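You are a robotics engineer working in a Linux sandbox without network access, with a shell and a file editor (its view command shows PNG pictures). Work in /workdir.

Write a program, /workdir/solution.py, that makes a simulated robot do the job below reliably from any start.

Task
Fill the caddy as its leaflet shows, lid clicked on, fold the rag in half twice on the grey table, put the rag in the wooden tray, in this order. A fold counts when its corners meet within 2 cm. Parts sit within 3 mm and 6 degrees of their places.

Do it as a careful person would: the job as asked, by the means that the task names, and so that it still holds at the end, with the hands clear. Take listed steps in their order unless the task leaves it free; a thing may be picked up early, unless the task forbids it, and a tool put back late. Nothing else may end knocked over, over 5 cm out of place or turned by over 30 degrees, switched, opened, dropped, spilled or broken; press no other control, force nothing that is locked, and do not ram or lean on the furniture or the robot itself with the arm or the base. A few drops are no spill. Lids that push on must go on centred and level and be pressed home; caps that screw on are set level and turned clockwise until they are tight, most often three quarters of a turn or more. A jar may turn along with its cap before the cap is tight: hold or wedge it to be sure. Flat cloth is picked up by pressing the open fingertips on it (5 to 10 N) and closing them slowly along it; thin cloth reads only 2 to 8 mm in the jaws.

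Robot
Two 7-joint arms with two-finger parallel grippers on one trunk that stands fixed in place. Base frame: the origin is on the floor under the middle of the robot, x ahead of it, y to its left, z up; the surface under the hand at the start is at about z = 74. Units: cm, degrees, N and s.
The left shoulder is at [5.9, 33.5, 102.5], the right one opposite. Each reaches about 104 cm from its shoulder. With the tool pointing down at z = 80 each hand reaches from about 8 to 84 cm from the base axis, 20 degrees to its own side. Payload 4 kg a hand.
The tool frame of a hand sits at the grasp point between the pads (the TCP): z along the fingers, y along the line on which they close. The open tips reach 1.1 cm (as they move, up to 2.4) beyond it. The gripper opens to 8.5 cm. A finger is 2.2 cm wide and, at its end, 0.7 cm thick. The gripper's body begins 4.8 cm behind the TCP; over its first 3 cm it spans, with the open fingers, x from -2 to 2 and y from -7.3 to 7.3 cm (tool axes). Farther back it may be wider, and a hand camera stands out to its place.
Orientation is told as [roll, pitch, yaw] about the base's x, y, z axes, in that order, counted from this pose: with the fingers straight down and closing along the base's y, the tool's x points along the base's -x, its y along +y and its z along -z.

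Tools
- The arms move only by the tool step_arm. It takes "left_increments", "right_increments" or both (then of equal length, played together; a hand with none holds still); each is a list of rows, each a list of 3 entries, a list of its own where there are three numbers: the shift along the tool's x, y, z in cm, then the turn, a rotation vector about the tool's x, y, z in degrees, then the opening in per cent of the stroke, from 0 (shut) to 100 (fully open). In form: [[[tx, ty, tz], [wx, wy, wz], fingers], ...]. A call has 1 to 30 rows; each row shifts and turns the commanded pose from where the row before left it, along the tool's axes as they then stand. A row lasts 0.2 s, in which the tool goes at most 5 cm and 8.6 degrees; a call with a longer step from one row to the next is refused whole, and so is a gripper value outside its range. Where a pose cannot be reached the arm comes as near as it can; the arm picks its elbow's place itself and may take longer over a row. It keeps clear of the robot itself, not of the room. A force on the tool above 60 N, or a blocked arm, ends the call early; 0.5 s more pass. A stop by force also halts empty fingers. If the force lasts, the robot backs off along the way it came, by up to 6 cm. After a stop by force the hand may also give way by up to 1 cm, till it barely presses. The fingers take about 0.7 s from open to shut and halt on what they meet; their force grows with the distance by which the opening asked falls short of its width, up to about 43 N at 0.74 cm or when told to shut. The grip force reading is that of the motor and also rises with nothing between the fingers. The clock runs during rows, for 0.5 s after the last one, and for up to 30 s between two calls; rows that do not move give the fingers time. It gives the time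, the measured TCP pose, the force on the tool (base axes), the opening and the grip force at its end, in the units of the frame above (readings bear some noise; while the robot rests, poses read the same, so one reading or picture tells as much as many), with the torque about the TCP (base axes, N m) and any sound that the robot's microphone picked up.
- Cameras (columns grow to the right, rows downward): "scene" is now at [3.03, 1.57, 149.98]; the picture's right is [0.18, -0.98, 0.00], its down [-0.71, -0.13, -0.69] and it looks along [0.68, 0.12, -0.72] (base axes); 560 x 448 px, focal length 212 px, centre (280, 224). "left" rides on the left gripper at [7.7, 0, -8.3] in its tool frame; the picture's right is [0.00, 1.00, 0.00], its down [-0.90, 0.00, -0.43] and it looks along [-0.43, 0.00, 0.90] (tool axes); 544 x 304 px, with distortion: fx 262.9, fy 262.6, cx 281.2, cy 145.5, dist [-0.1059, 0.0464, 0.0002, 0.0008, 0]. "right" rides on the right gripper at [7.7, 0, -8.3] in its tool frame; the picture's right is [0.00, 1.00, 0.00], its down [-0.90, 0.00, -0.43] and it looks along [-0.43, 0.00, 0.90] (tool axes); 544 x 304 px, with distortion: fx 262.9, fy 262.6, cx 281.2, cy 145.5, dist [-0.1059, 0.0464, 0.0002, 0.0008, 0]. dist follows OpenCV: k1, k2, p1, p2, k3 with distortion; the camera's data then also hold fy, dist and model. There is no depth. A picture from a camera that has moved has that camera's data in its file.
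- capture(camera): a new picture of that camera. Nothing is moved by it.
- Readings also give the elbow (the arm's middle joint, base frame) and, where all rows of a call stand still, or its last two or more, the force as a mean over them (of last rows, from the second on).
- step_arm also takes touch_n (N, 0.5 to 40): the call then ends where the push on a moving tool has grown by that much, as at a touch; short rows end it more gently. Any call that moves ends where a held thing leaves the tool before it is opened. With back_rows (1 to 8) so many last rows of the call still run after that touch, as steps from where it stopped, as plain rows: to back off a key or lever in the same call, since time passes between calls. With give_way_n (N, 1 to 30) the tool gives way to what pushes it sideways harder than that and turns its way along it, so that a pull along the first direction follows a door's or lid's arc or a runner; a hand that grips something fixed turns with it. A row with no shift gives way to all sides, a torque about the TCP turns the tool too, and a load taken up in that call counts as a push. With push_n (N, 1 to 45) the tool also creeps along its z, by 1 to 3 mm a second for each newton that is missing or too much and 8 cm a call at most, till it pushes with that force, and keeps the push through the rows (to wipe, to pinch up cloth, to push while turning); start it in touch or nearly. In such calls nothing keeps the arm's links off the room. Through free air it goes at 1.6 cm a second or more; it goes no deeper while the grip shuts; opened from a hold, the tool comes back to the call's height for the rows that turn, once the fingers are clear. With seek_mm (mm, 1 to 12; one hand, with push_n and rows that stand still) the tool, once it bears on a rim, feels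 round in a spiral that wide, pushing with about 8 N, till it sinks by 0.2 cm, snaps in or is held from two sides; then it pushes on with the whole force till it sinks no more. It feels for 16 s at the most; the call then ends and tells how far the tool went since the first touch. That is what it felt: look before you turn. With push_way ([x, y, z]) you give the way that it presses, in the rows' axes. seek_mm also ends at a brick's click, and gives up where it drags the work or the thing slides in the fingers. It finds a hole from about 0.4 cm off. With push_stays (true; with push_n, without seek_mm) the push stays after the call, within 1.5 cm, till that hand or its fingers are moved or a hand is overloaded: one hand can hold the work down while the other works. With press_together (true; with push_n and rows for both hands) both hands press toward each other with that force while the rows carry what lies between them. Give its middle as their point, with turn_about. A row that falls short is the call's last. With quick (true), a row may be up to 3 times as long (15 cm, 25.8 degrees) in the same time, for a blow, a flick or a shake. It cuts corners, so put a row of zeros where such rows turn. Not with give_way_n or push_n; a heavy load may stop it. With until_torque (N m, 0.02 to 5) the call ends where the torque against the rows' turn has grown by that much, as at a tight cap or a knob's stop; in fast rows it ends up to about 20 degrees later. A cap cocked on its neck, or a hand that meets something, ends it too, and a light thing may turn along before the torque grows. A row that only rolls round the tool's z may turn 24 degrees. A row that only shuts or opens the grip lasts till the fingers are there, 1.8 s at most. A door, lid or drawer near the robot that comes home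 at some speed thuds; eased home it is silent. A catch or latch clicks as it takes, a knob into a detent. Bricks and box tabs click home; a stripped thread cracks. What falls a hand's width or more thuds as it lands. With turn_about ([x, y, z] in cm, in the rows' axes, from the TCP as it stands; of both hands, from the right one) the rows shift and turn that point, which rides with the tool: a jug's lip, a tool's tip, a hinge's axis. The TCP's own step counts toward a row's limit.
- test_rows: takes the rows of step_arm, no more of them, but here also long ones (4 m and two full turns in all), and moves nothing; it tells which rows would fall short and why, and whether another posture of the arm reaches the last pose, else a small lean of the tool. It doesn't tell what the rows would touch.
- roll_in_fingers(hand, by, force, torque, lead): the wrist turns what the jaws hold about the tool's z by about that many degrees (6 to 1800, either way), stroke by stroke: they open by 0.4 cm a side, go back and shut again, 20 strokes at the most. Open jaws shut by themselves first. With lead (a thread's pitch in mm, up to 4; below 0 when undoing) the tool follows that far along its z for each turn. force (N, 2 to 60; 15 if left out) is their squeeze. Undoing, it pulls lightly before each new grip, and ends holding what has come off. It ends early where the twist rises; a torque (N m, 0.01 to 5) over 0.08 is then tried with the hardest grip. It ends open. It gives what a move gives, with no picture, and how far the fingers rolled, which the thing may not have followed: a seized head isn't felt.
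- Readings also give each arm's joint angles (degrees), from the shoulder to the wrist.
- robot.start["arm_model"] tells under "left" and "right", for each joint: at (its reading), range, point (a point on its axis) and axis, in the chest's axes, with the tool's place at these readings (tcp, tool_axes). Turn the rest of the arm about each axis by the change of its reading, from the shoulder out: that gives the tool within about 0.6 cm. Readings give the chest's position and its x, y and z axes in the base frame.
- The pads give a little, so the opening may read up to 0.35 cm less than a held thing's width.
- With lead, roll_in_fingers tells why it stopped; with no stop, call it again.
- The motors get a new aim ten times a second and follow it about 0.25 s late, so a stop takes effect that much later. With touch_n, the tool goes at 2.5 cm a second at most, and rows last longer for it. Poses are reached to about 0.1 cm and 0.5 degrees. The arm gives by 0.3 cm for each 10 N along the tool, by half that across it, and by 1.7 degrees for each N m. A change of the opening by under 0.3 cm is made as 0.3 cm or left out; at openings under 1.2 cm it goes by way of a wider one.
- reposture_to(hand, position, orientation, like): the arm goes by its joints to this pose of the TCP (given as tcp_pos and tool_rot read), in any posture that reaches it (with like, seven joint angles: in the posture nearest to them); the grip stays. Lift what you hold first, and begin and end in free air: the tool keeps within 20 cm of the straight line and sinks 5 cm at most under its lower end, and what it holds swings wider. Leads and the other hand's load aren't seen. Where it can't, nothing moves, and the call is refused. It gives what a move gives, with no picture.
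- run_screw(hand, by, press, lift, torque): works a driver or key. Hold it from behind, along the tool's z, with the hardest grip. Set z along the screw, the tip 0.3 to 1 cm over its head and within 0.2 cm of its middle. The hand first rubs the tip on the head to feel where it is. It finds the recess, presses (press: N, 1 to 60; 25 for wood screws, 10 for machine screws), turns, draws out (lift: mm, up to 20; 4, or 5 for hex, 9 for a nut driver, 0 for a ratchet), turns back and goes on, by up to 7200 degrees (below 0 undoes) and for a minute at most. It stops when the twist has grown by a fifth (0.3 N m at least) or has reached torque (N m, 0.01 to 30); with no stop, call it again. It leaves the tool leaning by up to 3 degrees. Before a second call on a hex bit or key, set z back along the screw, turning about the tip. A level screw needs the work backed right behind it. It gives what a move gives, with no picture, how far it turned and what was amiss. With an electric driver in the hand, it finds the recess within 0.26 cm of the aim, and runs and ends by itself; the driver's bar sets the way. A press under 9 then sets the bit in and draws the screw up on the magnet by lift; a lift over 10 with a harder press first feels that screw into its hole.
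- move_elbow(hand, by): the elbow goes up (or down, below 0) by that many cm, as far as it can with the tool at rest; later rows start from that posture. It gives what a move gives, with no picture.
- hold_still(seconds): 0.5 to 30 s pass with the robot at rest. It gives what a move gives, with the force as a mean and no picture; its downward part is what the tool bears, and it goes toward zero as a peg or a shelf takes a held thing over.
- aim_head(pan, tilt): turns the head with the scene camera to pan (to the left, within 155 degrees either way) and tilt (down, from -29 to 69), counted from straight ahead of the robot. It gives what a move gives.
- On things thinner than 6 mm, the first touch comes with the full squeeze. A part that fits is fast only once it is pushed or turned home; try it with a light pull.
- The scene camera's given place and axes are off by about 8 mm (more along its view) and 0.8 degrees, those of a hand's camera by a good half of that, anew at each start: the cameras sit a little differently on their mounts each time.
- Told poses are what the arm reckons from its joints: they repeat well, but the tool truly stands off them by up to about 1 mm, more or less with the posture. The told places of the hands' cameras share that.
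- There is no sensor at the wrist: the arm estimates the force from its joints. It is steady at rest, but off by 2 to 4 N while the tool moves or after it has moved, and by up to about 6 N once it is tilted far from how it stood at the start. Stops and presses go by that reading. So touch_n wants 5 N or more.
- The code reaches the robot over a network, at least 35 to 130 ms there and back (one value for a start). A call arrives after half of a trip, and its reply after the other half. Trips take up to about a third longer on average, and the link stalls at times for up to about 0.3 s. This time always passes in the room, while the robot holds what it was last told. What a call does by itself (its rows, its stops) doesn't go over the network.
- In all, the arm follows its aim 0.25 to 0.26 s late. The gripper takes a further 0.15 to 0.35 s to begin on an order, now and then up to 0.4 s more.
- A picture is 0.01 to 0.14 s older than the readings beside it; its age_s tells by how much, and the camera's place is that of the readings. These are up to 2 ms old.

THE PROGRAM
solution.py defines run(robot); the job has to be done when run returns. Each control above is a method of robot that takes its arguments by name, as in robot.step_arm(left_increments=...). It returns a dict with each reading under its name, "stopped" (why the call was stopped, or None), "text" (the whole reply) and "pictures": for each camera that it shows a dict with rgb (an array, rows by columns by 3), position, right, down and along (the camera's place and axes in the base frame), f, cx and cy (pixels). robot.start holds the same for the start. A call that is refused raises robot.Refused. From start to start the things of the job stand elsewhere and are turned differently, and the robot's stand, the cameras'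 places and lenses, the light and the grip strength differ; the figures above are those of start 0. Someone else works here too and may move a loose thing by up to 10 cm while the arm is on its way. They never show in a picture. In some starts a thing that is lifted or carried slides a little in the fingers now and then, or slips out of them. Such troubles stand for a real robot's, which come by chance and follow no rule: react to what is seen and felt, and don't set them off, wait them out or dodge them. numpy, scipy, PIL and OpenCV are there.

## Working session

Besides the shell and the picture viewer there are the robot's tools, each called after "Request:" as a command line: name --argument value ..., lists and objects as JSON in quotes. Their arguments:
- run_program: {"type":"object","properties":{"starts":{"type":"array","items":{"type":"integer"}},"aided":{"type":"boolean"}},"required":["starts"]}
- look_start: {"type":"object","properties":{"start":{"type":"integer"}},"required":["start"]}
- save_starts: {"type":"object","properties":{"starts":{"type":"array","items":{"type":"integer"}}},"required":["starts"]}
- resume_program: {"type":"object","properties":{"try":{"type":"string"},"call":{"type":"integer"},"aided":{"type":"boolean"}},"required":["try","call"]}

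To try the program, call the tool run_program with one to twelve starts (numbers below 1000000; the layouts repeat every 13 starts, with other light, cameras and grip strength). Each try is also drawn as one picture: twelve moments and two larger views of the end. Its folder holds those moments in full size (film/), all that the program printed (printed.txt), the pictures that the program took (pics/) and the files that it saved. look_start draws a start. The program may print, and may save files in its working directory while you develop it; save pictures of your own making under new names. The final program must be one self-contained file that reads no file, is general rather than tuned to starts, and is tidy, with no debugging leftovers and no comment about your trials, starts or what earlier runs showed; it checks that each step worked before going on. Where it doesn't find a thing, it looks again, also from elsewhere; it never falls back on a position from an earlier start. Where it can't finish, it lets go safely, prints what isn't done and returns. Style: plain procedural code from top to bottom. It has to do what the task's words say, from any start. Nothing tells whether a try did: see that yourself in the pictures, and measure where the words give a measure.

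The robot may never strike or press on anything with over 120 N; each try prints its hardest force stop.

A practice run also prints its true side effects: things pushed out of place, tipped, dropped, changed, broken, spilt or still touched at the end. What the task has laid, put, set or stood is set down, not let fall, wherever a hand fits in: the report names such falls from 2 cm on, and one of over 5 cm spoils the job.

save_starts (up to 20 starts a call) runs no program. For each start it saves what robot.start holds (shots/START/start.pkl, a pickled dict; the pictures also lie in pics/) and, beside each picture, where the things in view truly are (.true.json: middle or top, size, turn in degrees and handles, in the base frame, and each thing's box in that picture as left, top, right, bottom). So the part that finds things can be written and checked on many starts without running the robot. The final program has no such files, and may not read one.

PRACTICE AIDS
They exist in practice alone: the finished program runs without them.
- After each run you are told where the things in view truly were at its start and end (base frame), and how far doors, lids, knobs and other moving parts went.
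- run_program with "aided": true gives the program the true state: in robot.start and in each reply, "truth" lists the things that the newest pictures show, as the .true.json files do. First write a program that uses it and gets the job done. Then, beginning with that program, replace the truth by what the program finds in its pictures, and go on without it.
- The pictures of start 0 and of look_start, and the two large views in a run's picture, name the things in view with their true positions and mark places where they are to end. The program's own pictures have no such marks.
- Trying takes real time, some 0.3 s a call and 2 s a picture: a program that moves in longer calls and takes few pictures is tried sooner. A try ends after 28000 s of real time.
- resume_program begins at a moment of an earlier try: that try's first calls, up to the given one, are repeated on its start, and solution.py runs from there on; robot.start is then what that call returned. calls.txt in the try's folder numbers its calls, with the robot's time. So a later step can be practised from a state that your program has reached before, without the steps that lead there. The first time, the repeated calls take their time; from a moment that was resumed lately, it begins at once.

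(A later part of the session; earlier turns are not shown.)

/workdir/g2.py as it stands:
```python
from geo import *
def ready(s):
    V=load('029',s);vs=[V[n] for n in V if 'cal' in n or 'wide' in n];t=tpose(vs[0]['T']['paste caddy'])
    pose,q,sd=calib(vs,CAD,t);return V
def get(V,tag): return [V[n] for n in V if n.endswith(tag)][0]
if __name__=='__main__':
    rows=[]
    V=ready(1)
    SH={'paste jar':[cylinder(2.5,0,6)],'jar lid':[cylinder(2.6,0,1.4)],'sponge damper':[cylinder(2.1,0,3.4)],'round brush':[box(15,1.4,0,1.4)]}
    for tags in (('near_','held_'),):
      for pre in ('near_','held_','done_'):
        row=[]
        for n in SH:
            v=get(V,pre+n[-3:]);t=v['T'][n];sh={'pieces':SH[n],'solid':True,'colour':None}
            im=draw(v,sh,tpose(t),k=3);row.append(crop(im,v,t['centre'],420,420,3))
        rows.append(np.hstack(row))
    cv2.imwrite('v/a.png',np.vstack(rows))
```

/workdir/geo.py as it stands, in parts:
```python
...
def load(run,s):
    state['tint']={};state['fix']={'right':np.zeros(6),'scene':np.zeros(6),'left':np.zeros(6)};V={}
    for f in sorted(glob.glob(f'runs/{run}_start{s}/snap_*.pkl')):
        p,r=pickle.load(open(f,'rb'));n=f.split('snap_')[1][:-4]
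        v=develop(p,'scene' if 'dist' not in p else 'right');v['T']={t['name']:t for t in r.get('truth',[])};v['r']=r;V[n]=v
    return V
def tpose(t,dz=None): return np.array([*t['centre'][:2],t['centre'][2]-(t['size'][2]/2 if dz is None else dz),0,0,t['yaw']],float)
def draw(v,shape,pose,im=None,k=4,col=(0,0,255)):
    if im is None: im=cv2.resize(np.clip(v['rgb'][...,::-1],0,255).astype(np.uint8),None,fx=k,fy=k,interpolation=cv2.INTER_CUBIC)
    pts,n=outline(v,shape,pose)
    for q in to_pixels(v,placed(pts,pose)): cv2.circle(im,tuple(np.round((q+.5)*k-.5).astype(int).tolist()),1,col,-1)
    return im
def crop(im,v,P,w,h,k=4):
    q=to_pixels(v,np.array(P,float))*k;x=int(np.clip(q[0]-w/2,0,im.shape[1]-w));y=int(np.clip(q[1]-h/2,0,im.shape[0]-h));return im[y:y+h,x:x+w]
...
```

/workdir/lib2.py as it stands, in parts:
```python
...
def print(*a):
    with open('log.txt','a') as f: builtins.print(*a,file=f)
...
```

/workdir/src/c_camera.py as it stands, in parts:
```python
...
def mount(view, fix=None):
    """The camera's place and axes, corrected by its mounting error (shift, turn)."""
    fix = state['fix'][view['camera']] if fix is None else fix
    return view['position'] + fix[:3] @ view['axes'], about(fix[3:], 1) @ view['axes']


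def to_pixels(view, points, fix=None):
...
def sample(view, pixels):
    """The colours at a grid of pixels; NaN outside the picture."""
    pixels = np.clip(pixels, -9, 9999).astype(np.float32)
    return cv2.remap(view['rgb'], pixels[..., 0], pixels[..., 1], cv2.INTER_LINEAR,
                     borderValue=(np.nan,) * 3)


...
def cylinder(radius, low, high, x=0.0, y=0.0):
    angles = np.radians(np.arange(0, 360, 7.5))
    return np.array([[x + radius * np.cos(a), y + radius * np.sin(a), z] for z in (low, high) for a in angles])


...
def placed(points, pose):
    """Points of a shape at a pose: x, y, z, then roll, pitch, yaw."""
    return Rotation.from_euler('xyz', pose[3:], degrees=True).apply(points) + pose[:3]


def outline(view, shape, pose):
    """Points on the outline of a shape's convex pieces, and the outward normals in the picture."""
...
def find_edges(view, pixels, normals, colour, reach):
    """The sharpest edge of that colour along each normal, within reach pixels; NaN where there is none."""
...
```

View /workdir/v/a.png

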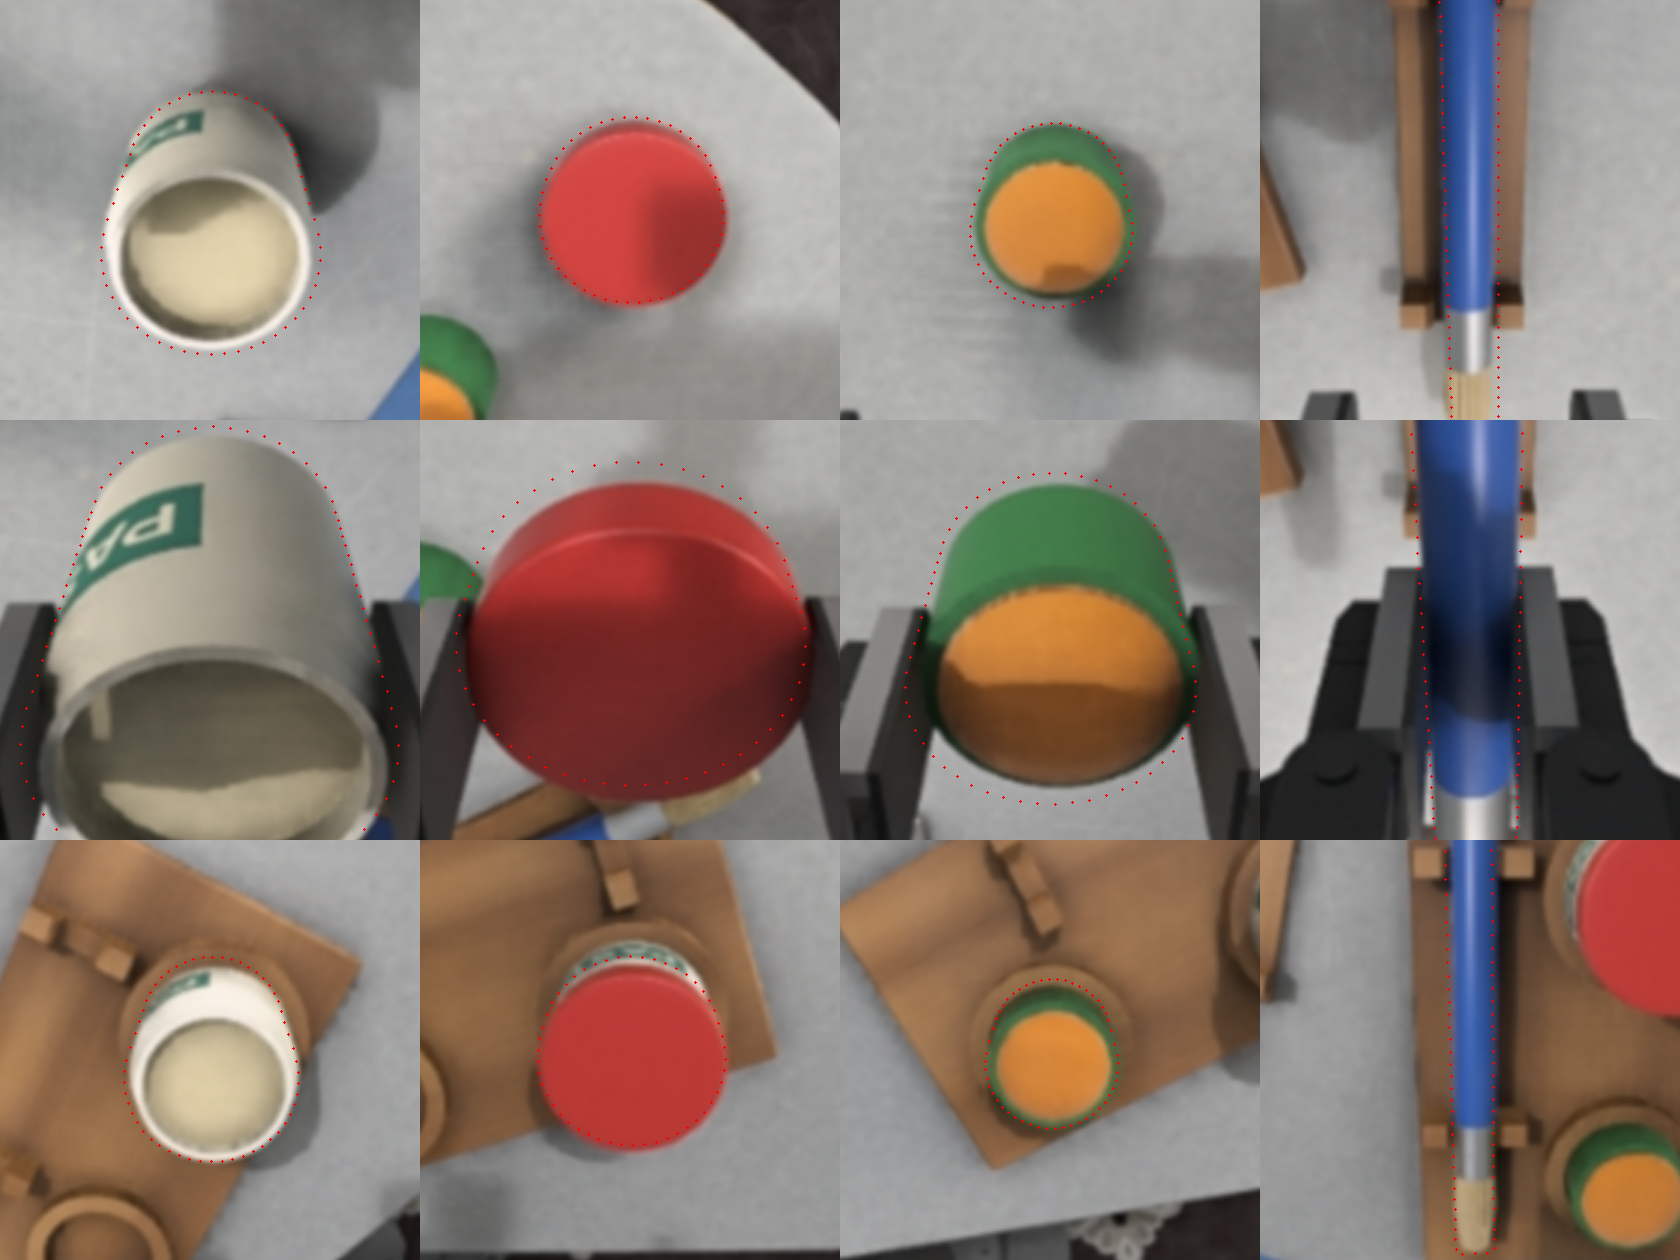

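```bash
cd /workdir && cat > g3.py <<'EOF'
from g2 import *
from scipy.optimize import minimize
D={}
for s in (1,5,0,2):
    V=ready(s);D[s]=(V,state['fix']['right'].copy())
def cost(mk,name,tags,d):
    c=[]
    for s,(V,f) in D.items():
        state['fix']['right']=f
        for n,v in V.items():
            if any(t in n for t in tags) and name in v['T']:
                sh=mk(*d);pose=tpose(v['T'][name]);pts,nr=outline(v,sh,pose)
                o=find_edges(v,to_pixels(v,placed(pts,pose)),nr,sh['colour'],4)
                c.append(np.mean(np.minimum(np.nan_to_num(o,nan=9)**2,4)))
    return np.mean(c)
def opt(mk,name,tags,d0):
    d0=np.array(d0,float)
    r=minimize(lambda d:cost(mk,name,tags,d),d0,method='Nelder-Mead',options=dict(initial_simplex=np.vstack([d0,d0+.15*np.eye(len(d0))]),xatol=.01,fatol=.002,maxfev=150));print(name,r.x,round(r.fun,2))
S_=lambda p,c:{'pieces':p,'solid':True,'colour':c}
opt(lambda r,a,b:S_([cylinder(r,a,b)],'red'),'jar lid',['over_lid','near_lid','held_lid','above_lid','over_jar','near_per','done_lid'],[2.6,.5,1.4])
opt(lambda r0,z0,r1,z1:S_([np.vstack([cylinder(r0,z0,z0+.01),cylinder(r1,z1-.01,z1)])],'damper'),'sponge damper',['over_per','near_per','held_per','above_per','near_jar','near_lid'],[2.1,0,2.1,2.8])
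opt(lambda z0,z1,r1,z2:S_([np.vstack([cylinder(2.5,z0,z1),cylinder(r1,z2-.01,z2)])],None),'paste jar',['over_jar','near_jar','held_jar','above_jar','cal90'],[0.1,5,2.35,6])
EOF
time python3 g3.py
```

```text
jar lid [2.52 0.52 1.79] 2.0
sponge damper [2.08 0.23 1.78 2.94] 2.45
paste jar [0.41 5.09 2.18 5.89] 1.66
real	0m11.591s
user	0m11.228s
sys	0m0.247s
```

```bash
cd /workdir && cat > g4.py <<'EOF'
from g2 import *
V=ready(1)
def ortho(v,pose,z,w=22,h=14,k=36):
    xs,ys=np.meshgrid((np.arange(w*k)+.5)/k-w/2,h/2-(np.arange(h*k)+.5)/k);P=np.stack([xs,ys,xs*0+z],-1)
    im=np.nan_to_num(sample(v,to_pixels(v,placed(P.reshape(-1,3),pose).reshape(P.shape))))[...,::-1].clip(0,255).astype(np.uint8).copy()
    for x in range(-w//2,w//2+1):
        for y in range(-h//2,h//2+1): cv2.circle(im,(int((x+w/2)*k),int((h/2-y)*k)),1 if x%5 or y%5 else 3,(0,255,0),-1)
    cv2.putText(im,f'z={z}',(5,20),0,.7,(0,0,255),2)
    return im
t=tpose(get(V,'cal90')['T']['paste caddy'])
a=np.hstack([ortho(get(V,'cal90'),t,2.2),ortho(get(V,'cal270'),t,2.2)])
v=get(V,'cal90');j=tpose(v['T']['paste jar'])
def unroll(v,j,k=6):
    an,z=np.meshgrid(np.radians(np.arange(-180,0,1/2.2)),6.3-np.arange(0,6.6,1/50));P=np.stack([2.5*np.cos(an),2.5*np.sin(an),z],-1)
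    im=np.nan_to_num(sample(v,to_pixels(v,placed(P.reshape(-1,3),j).reshape(P.shape))))[...,::-1].clip(0,255).astype(np.uint8).copy()
    for x in range(0,181,10):
        for y in range(7): cv2.circle(im,(int(x*2.2),int((6.3-y)*50)),1 if x%90 else 3,(0,0,255),-1)
    return im
b=[unroll(v,j)]
for s,tag in ((1,'held_jar'),(0,'held_jar'),(5,'held_jar')):
    V=ready(s);v=get(V,tag);b.append(unroll(v,tpose(v['T']['paste jar'])))
cv2.imwrite('v/a.png',np.vstack([a,np.hstack(b)[:,:a.shape[1]]]))
EOF
rm -f v/a.png; python3 g4.py
```

```text
(no output)
```

View /workdir/v/a.png

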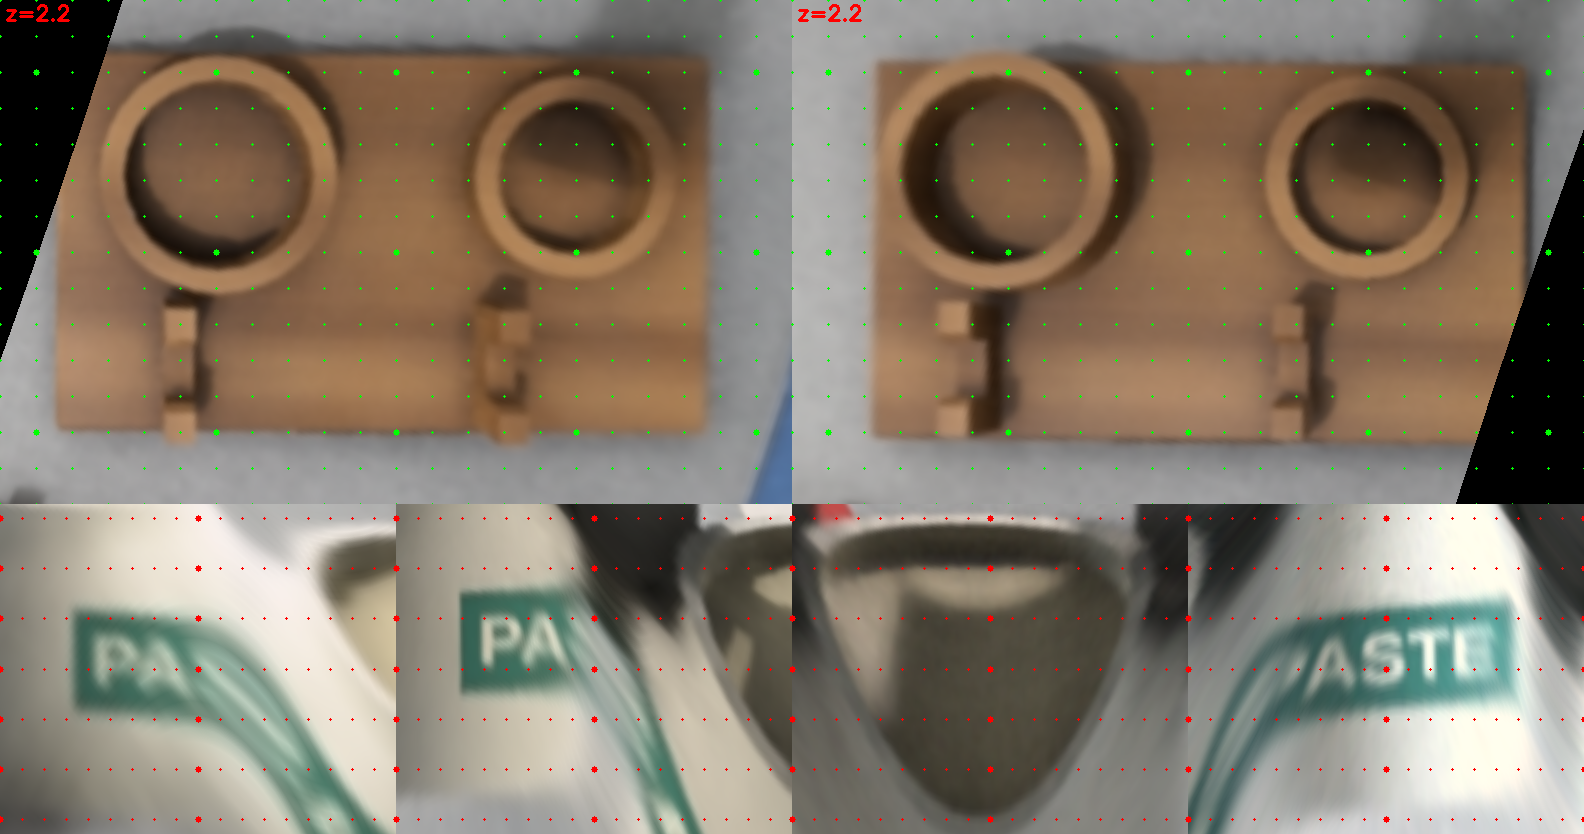

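```bash
cd /workdir && cat > g5.py <<'EOF'
from g2 import *
S_=lambda p,c:{'pieces':p,'solid':True,'colour':c}
def ring(r,z,x=0,y=0): return cylinder(r,z,z,x,y)[:48]
def shapes(d):
    return {'paste caddy':S_([box(d['L'],d['W'],d['c0'],d['c1']),cylinder(d['R1'],1,d['H1'],-5,2),cylinder(d['R2'],1,d['H2'],5,2),box(.8,3.7,1,d['HP'],-6,-3.4),box(.8,3.7,1,d['HP'],3,-3.4)],'wood'),
     'jar lid':S_([cylinder(d['lr'],d['l0'],d['l1'])],'red'),
     'sponge damper':S_([np.vstack([ring(d['d0'],d['dz0']),ring(d['d1'],d['dz1']),ring(1.5,d['dz2'])])],'damper'),
     'paste jar':S_([np.vstack([cylinder(d['jr'],d['j0'],d['j1']),ring(d['jn'],d['j2'])])],None)}
d0=dict(L=19,W=11,c0=0,c1=1,R1=3.25,H1=2.8,R2=2.8,H2=2.3,HP=2.7,lr=2.6,l0=.5,l1=1.4,d0=2.1,dz0=0,d1=2.1,dz1=2.6,dz2=3.1,jr=2.5,j0=.1,j1=5,jn=2.3,j2=6)
K=list(d0);D={}
for s in (1,5,0,2):
    V=ready(s);D[s]=[V,state['fix']['right'].copy()]
USE={'paste caddy':['wide','cal','above_jar'],'jar lid':['over_lid','near_lid','held_lid','above_lid','over_jar','near_jar','done_lid','cal'],'sponge damper':['over_per','near_per','held_per','above_per','near_jar','near_lid','cal'],'paste jar':['over_jar','near_jar','held_jar','above_jar','cal90']}
def sd(v,sh,pose,fix,E):
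    out=np.full(len(E),1e9)
    for p in sh['pieces']:
        c=to_pixels(v,placed(p,pose),fix)
        if len(p)==8:
            t=np.linspace(0,1,9)[:,None,None,None];q=(p[:,None]*t+p[None]*(1-t)).reshape(-1,3);
            pos,ax=mount(v,fix);l=(placed(p,pose)-pos)@ax.T;c=l[:,:2]/l[:,2:]*np.diag(v['lens'])[:2]+v['lens'][:2,2]
            Eu=cv2.undistortPoints(E[:,None],v['lens'],v['dist'],P=v['lens'])[:,0]
        else: Eu=E
        h=c[cv2.convexHull(c.astype(np.float32),returnPoints=False).ravel()];e=np.roll(h,-1,0)-h;n=e[:,::-1]*[1,-1]/np.linalg.norm(e,axis=1,keepdims=True)
        out=np.minimum(out,(Eu@n.T-(h*n).sum(1)).max(1))
    return out
d=dict(d0);SS=list(D)
for it,reach in enumerate((7,4,3)):
    sh=shapes(d);O=[]
    for i,s in enumerate(SS):
        V,f=D[s];state['fix']['right']=f
        for n,v in V.items():
            for name in USE:
                if name in v['T'] and any(t in n for t in USE[name]):
                    pose=tpose(v['T'][name]);pts,nr=outline(v,sh[name],pose);px=to_pixels(v,placed(pts,pose))
                    o=find_edges(v,px,nr,sh[name]['colour'],reach);ok=np.isfinite(o)
                    if ok.sum()>15: O.append((i,v,name,pose,(px+nr*o[:,None])[ok],n))
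    def res(x):
        sh=shapes(dict(zip(K,x)));F=x[len(K):].reshape(-1,6)
        r=np.concatenate([sd(v,sh[name],pose,F[i],E)*np.linalg.norm(v['position']-pose[:3])/25 for i,v,name,pose,E,n in O])
        return np.r_[r/np.sqrt(1+r*r/2),(x[:len(K)]-list(d0.values()))*8]
    x=least_squares(res,np.r_[list(d.values()),np.ravel([D[s][1] for s in SS])],diff_step=None,max_nfev=6,x_scale=.1).x
    d=dict(zip(K,x))
    for i,s in enumerate(SS): old=D[s][1];D[s][1]=x[len(K):].reshape(-1,6)[i];it==0 and print(s,'old',old)
print({k:round(float(v),2) for k,v in d.items()})
for s in SS: print(s,D[s][1])
pickle.dump({s:D[s][1] for s in SS},open('fix029.pkl','wb'))
sh=shapes(d)
for name in USE: print(name,[(n[3:],round(float(np.median(np.abs(sd(v,sh[name],pose,D[SS[i]][1],E)))),1),len(E)) for i,v,nm,pose,E,n in O if nm==name and i<2])
EOF
time python3 g5.py
```

```text
1 old [ 0.23  0.22 -0.05 -0.05 -0.11 -0.49]
5 old [-0.12  0.78 -0.3   0.38 -0.32  0.72]
0 old [ 0.04  0.23 -0.56 -0.01  0.06 -0.95]
2 old [ 0.16  0.82  0.76 -0.08  0.08  0.22]
{'L': 18.94, 'W': 10.91, 'c0': 0.58, 'c1': 0.97, 'R1': 3.17, 'H1': 2.83, 'R2': 2.8, 'H2': 2.3, 'HP': 2.77, 'lr': 2.55, 'l0': 0.17, 'l1': 1.53, 'd0': 2.08, 'dz0': 0.22, 'd1': 2.06, 'dz1': 2.21, 'dz2': 2.94, 'jr': 2.5, 'j0': 0.19, 'j1': 4.78, 'jn': 2.08, 'j2': 6.03}
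1 [ 0.03 -0.01  0.05  0.28 -0.44 -0.09]
5 [-0.25  0.87 -0.06  0.19 -0.43  0.23]
0 [ 0.09  0.12 -0.36  0.1   0.11 -0.64]
2 [ 0.12  0.88  0.72 -0.26 -0.03  0.1 ]
paste caddy [('wide0', 0.4, 84), ('cal90', 0.7, 122), ('cal180', 0.6, 113), ('cal270', 1.5, 113), ('above_jar', 0.3, 99), ('wide0', 0.3, 83), ('cal90', 0.4, 142), ('cal180', 0.3, 91), ('cal270', 0.5, 143), ('above_jar', 0.3, 146)]
jar lid [('cal270', 0.7, 51), ('over_jar', 0.4, 48), ('near_jar', 0.1, 47), ('over_lid', 0.2, 50), ('near_lid', 0.2, 50), ('held_lid', 0.6, 56), ('above_lid', 1.1, 54), ('done_lid', 0.5, 50), ('cal90', 0.4, 49), ('cal270', 0.3, 43), ('over_lid', 0.2, 50), ('near_lid', 0.3, 48), ('held_lid', 1.2, 49), ('above_lid', 1.0, 56), ('done_lid', 0.8, 50)]
sponge damper [('cal90', 0.3, 40), ('cal270', 0.6, 31), ('near_jar', 1.5, 27), ('near_lid', 0.7, 39), ('over_per', 1.3, 49), ('near_per', 0.9, 39), ('held_per', 0.8, 34), ('above_per', 1.2, 36), ('cal90', 0.1, 31), ('near_jar', 0.7, 32), ('over_per', 0.6, 46), ('near_per', 0.7, 40), ('held_per', 0.7, 42), ('above_per', 0.6, 37)]
paste jar [('cal90', 0.7, 67), ('over_jar', 1.0, 54), ('near_jar', 0.9, 58), ('held_jar', 0.8, 81), ('above_jar', 0.5, 82), ('cal90', 0.5, 58), ('over_jar', 0.9, 54), ('near_jar', 0.8, 58), ('held_jar', 1.3, 75), ('above_jar', 0.7, 77)]
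real	0m24.067s
user	0m25.197s
sys	0m0.209s
```

```bash
cd /workdir && cat > g6.py <<'EOF'
from g2 import *
F=pickle.load(open('fix029.pkl','rb'))
C={'pieces':[box(19,11,0,1),cylinder(3.25,1,2.8,-5,2),cylinder(2.8,1,2.3,5,2),box(.8,3.7,1,2.8,-6,-3.4),box(.8,3.7,1,2.8,3,-3.4)],'colour':'wood','solid':True}
out=[]
for s,tags in ((1,('cal90','cal270')),(0,('cal180','cal270'))):
    V=load('029',s);state['fix']['right']=F[s];row=[]
    for tag in tags:
        v=get(V,tag);t=v['T']['paste caddy'];pose=tpose(t);im=draw(v,C,pose,k=3)
        pts,nr=outline(v,C,pose);px=to_pixels(v,placed(pts,pose));o=find_edges(v,px,nr,'wood',6)
        for q in (px+nr*o[:,None])[np.isfinite(o)]: cv2.circle(im,tuple(np.round((q+.5)*3-.5).astype(int).tolist()),1,(0,255,0),-1)
        row.append(crop(im,v,t['centre'],750,600,3))
    out.append(np.hstack(row))
cv2.imwrite('v/a.png',np.vstack(out))
p=pickle.load(open('runs/029_start1/snap_05_cal270.pkl','rb'))[0];print({k:v for k,v in p.items() if k!='rgb'})
EOF
rm -f v/a.png; python3 g6.py
```

```text
{'position': array([ 46.57, -26.27, 100.16]), 'right': array([ 1., -0., -0.]), 'down': array([-0.  , -0.9 ,  0.43]), 'along': array([-0.  , -0.43, -0.9 ]), 'f': 262.9, 'cx': 281.2, 'cy': 145.5, 'fy': 262.6, 'dist': array([-0.11,  0.05,  0.  ,  0.  ,  0.  ]), 'model': 'radial', 'age_s': 0.036}
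```

View /workdir/v/a.png

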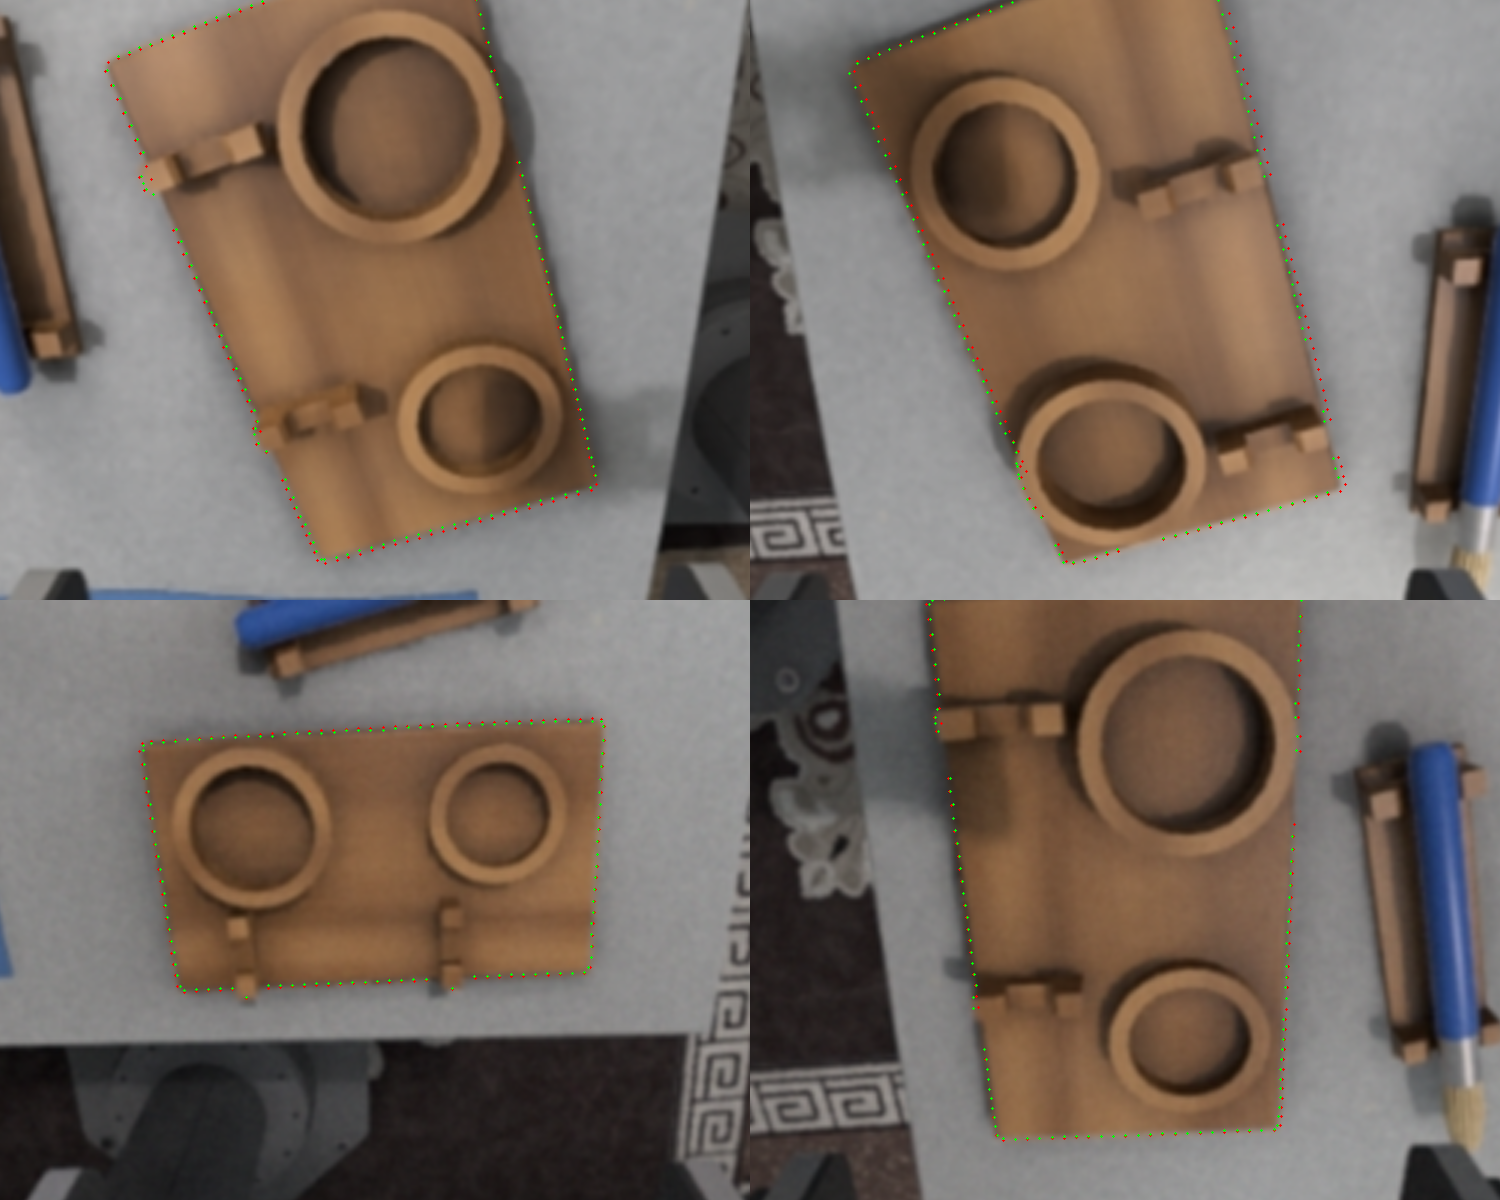

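```bash
cd /workdir && python3 - <<'EOF'
import json,pickle,numpy as np
for s in range(13):
    T={t['name']:t for t in json.load(open(f'shots/{s}/pics/000_scene.true.json'))['things']}
    st=pickle.load(open(f'shots/{s}/start.pkl','rb'))
    tb=T['grey table'];o=f"{s:2d} e{tb['top'][0]-29:.0f} ty{tb['top'][1]:+.0f} y{tb['yaw']} rag{np.round(T['rag']['centre'][:2]).astype(int)}"
    for n in ('paste caddy','paste jar','jar lid','sponge damper','round brush'):
        if n in T: c=T[n]['centre'];o+=f" {n[-3:]}({c[0]:.0f},{c[1]:.0f},{T[n]['yaw']:.0f})"
    print(o,T['wooden tray']['yaw'],np.round(st['right_tcp_pos']).astype(int),np.round(st['left_tcp_pos']).astype(int),st['head pan, tilt'])
EOF
cat kin.py | head -40
```

```text
 0 e41 ty+11 y-90.0 rag[60 10] ddy(49,-25,-88) jar(71,-11,64) lid(80,-25,-108) per(71,-19,-79) ush(60,-27,-76) -90.0 [ 50 -22 105] [ 43  17 106] [10.4, 46.1]
 1 e36 ty-4 y-90.0 rag[57 -3] ddy(47,-34,108) jar(67,-29,3) lid(71,-48,173) per(69,-40,-18) ush(60,-38,-86) -90.0 [ 46 -43 106] [46  2 98] [-1.5, 54.7]
 2 e36 ty+6 y-90.0 rag[54  4] ddy(48,-24,-96) jar(66,-21,37) lid(76,-34,78) per(76,-18,22) ush(59,-21,-84) -90.0 [ 47 -28 104] [ 45   8 106] [4.8, 55.0]
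 3 e36 ty+1 y-90.0 rag[56  3] ddy(46,-30,-63) jar(68,-32,69) lid(69,-44,120) per(81,-37,-163) ush(60,-31,-80) -90.0 [ 53 -41  99] [ 46   6 101] [-2.6, 54.7]
 4 e31 ty-4 y-90.0 rag[51 -1] ddy(38,-38,91) jar(53,-26,166) lid(68,-47,-25) per(58,-38,-145) ush(50,-42,-89) -90.0 [ 44 -47 109] [ 38  -2 103] [-5.0, 57.8]
 5 e31 ty-4 y-90.0 rag[50 -8] ddy(41,-48,-2) jar(63,-33,-65) lid(55,-50,-12) per(72,-43,75) ush(56,-38,-87) -90.0 [ 48 -49 102] [37 -5 99] [-3.4, 56.5]
 6 e26 ty-4 y-90.0 rag[46 -6] ddy(35,-36,-76) jar(56,-44,159) lid(70,-32,-17) per(49,-49,84) ush(52,-31,-109) -90.0 [ 50 -57  99] [ 38   0 106] [-3.2, 56.7]
 7 e31 ty-4 y-90.0 rag[50 -5] ddy(42,-37,-98) jar(69,-37,-102) lid(68,-47,-97) per(78,-36,82) ush(61,-34,-71) -90.0 [ 45 -41 101] [ 38   1 101] [-4.3, 54.9]
 8 e36 ty+1 y-90.0 rag[56  2] ddy(46,-34,92) jar(72,-24,106) lid(85,-23,16) per(58,-23,-50) ush(64,-35,-94) -90.0 [ 45 -30 103] [54  9 99] [-0.6, 53.7]
 9 e36 ty+6 y-90.0 rag[56  8] ddy(47,-28,-72) jar(75,-23,-108) lid(80,-34,-42) per(67,-17,-170) ush(64,-31,-125) -90.0 [ 46 -28 109] [ 53  12 101] [5.5, 55.1]
10 e31 ty+6 y-90.0 rag[48  7] ddy(40,-35,-56) jar(64,-28,-100) lid(60,-37,-167) per(70,-37,-107) ush(54,-28,-90) -90.0 [ 43 -33 107] [ 54   6 107] [4.1, 57.9]
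11 e26 ty-4 y-90.0 rag[45 -2] ddy(37,-35,83) jar(56,-26,168) lid(65,-29,-86) per(61,-40,-16) ush(52,-39,-89) -90.0 [ 41 -47 108] [ 38   0 108] [-5.6, 58.8]
12 e36 ty+1 y-90.0 rag[56  5] ddy(46,-39,-86) jar(48,-21,62) lid(84,-26,64) per(70,-26,23) ush(60,-32,-124) -90.0 [ 46 -28 108] [ 53  10 100] [-1.1, 53.2]
import numpy as np,pickle
from scipy.spatial.transform import Rotation as Rot
M=pickle.load(open('/workdir/shots/0/start.pkl','rb'))['arm_model']
def fk(h,q):
    m=M[h];R=np.eye(3);t=np.zeros(3);pts=[]
    for i in range(7):
        p=np.array(m['point'][i]);pts.append(R@p+t)
        Ri=Rot.from_rotvec(np.array(m['axis'][i])*np.radians(q[i]-m['at'][i])).as_matrix()
        t=t+R@(p-Ri@p);R=R@Ri
    o=np.array([0,0,102.5])
    return R@np.array(m['tcp'])+t+o,R@np.array(m['tool_axes']).T,np.array(pts)+o
if __name__=='__main__':
    np.set_printoptions(precision=1,suppress=True)
    print(fk('left',[-23.3, 30.5, -26.8, 86.3, 15.0, 66.3, 174.1]))
    print(fk('left',[0]*7));print(fk('right',[0]*7))
```

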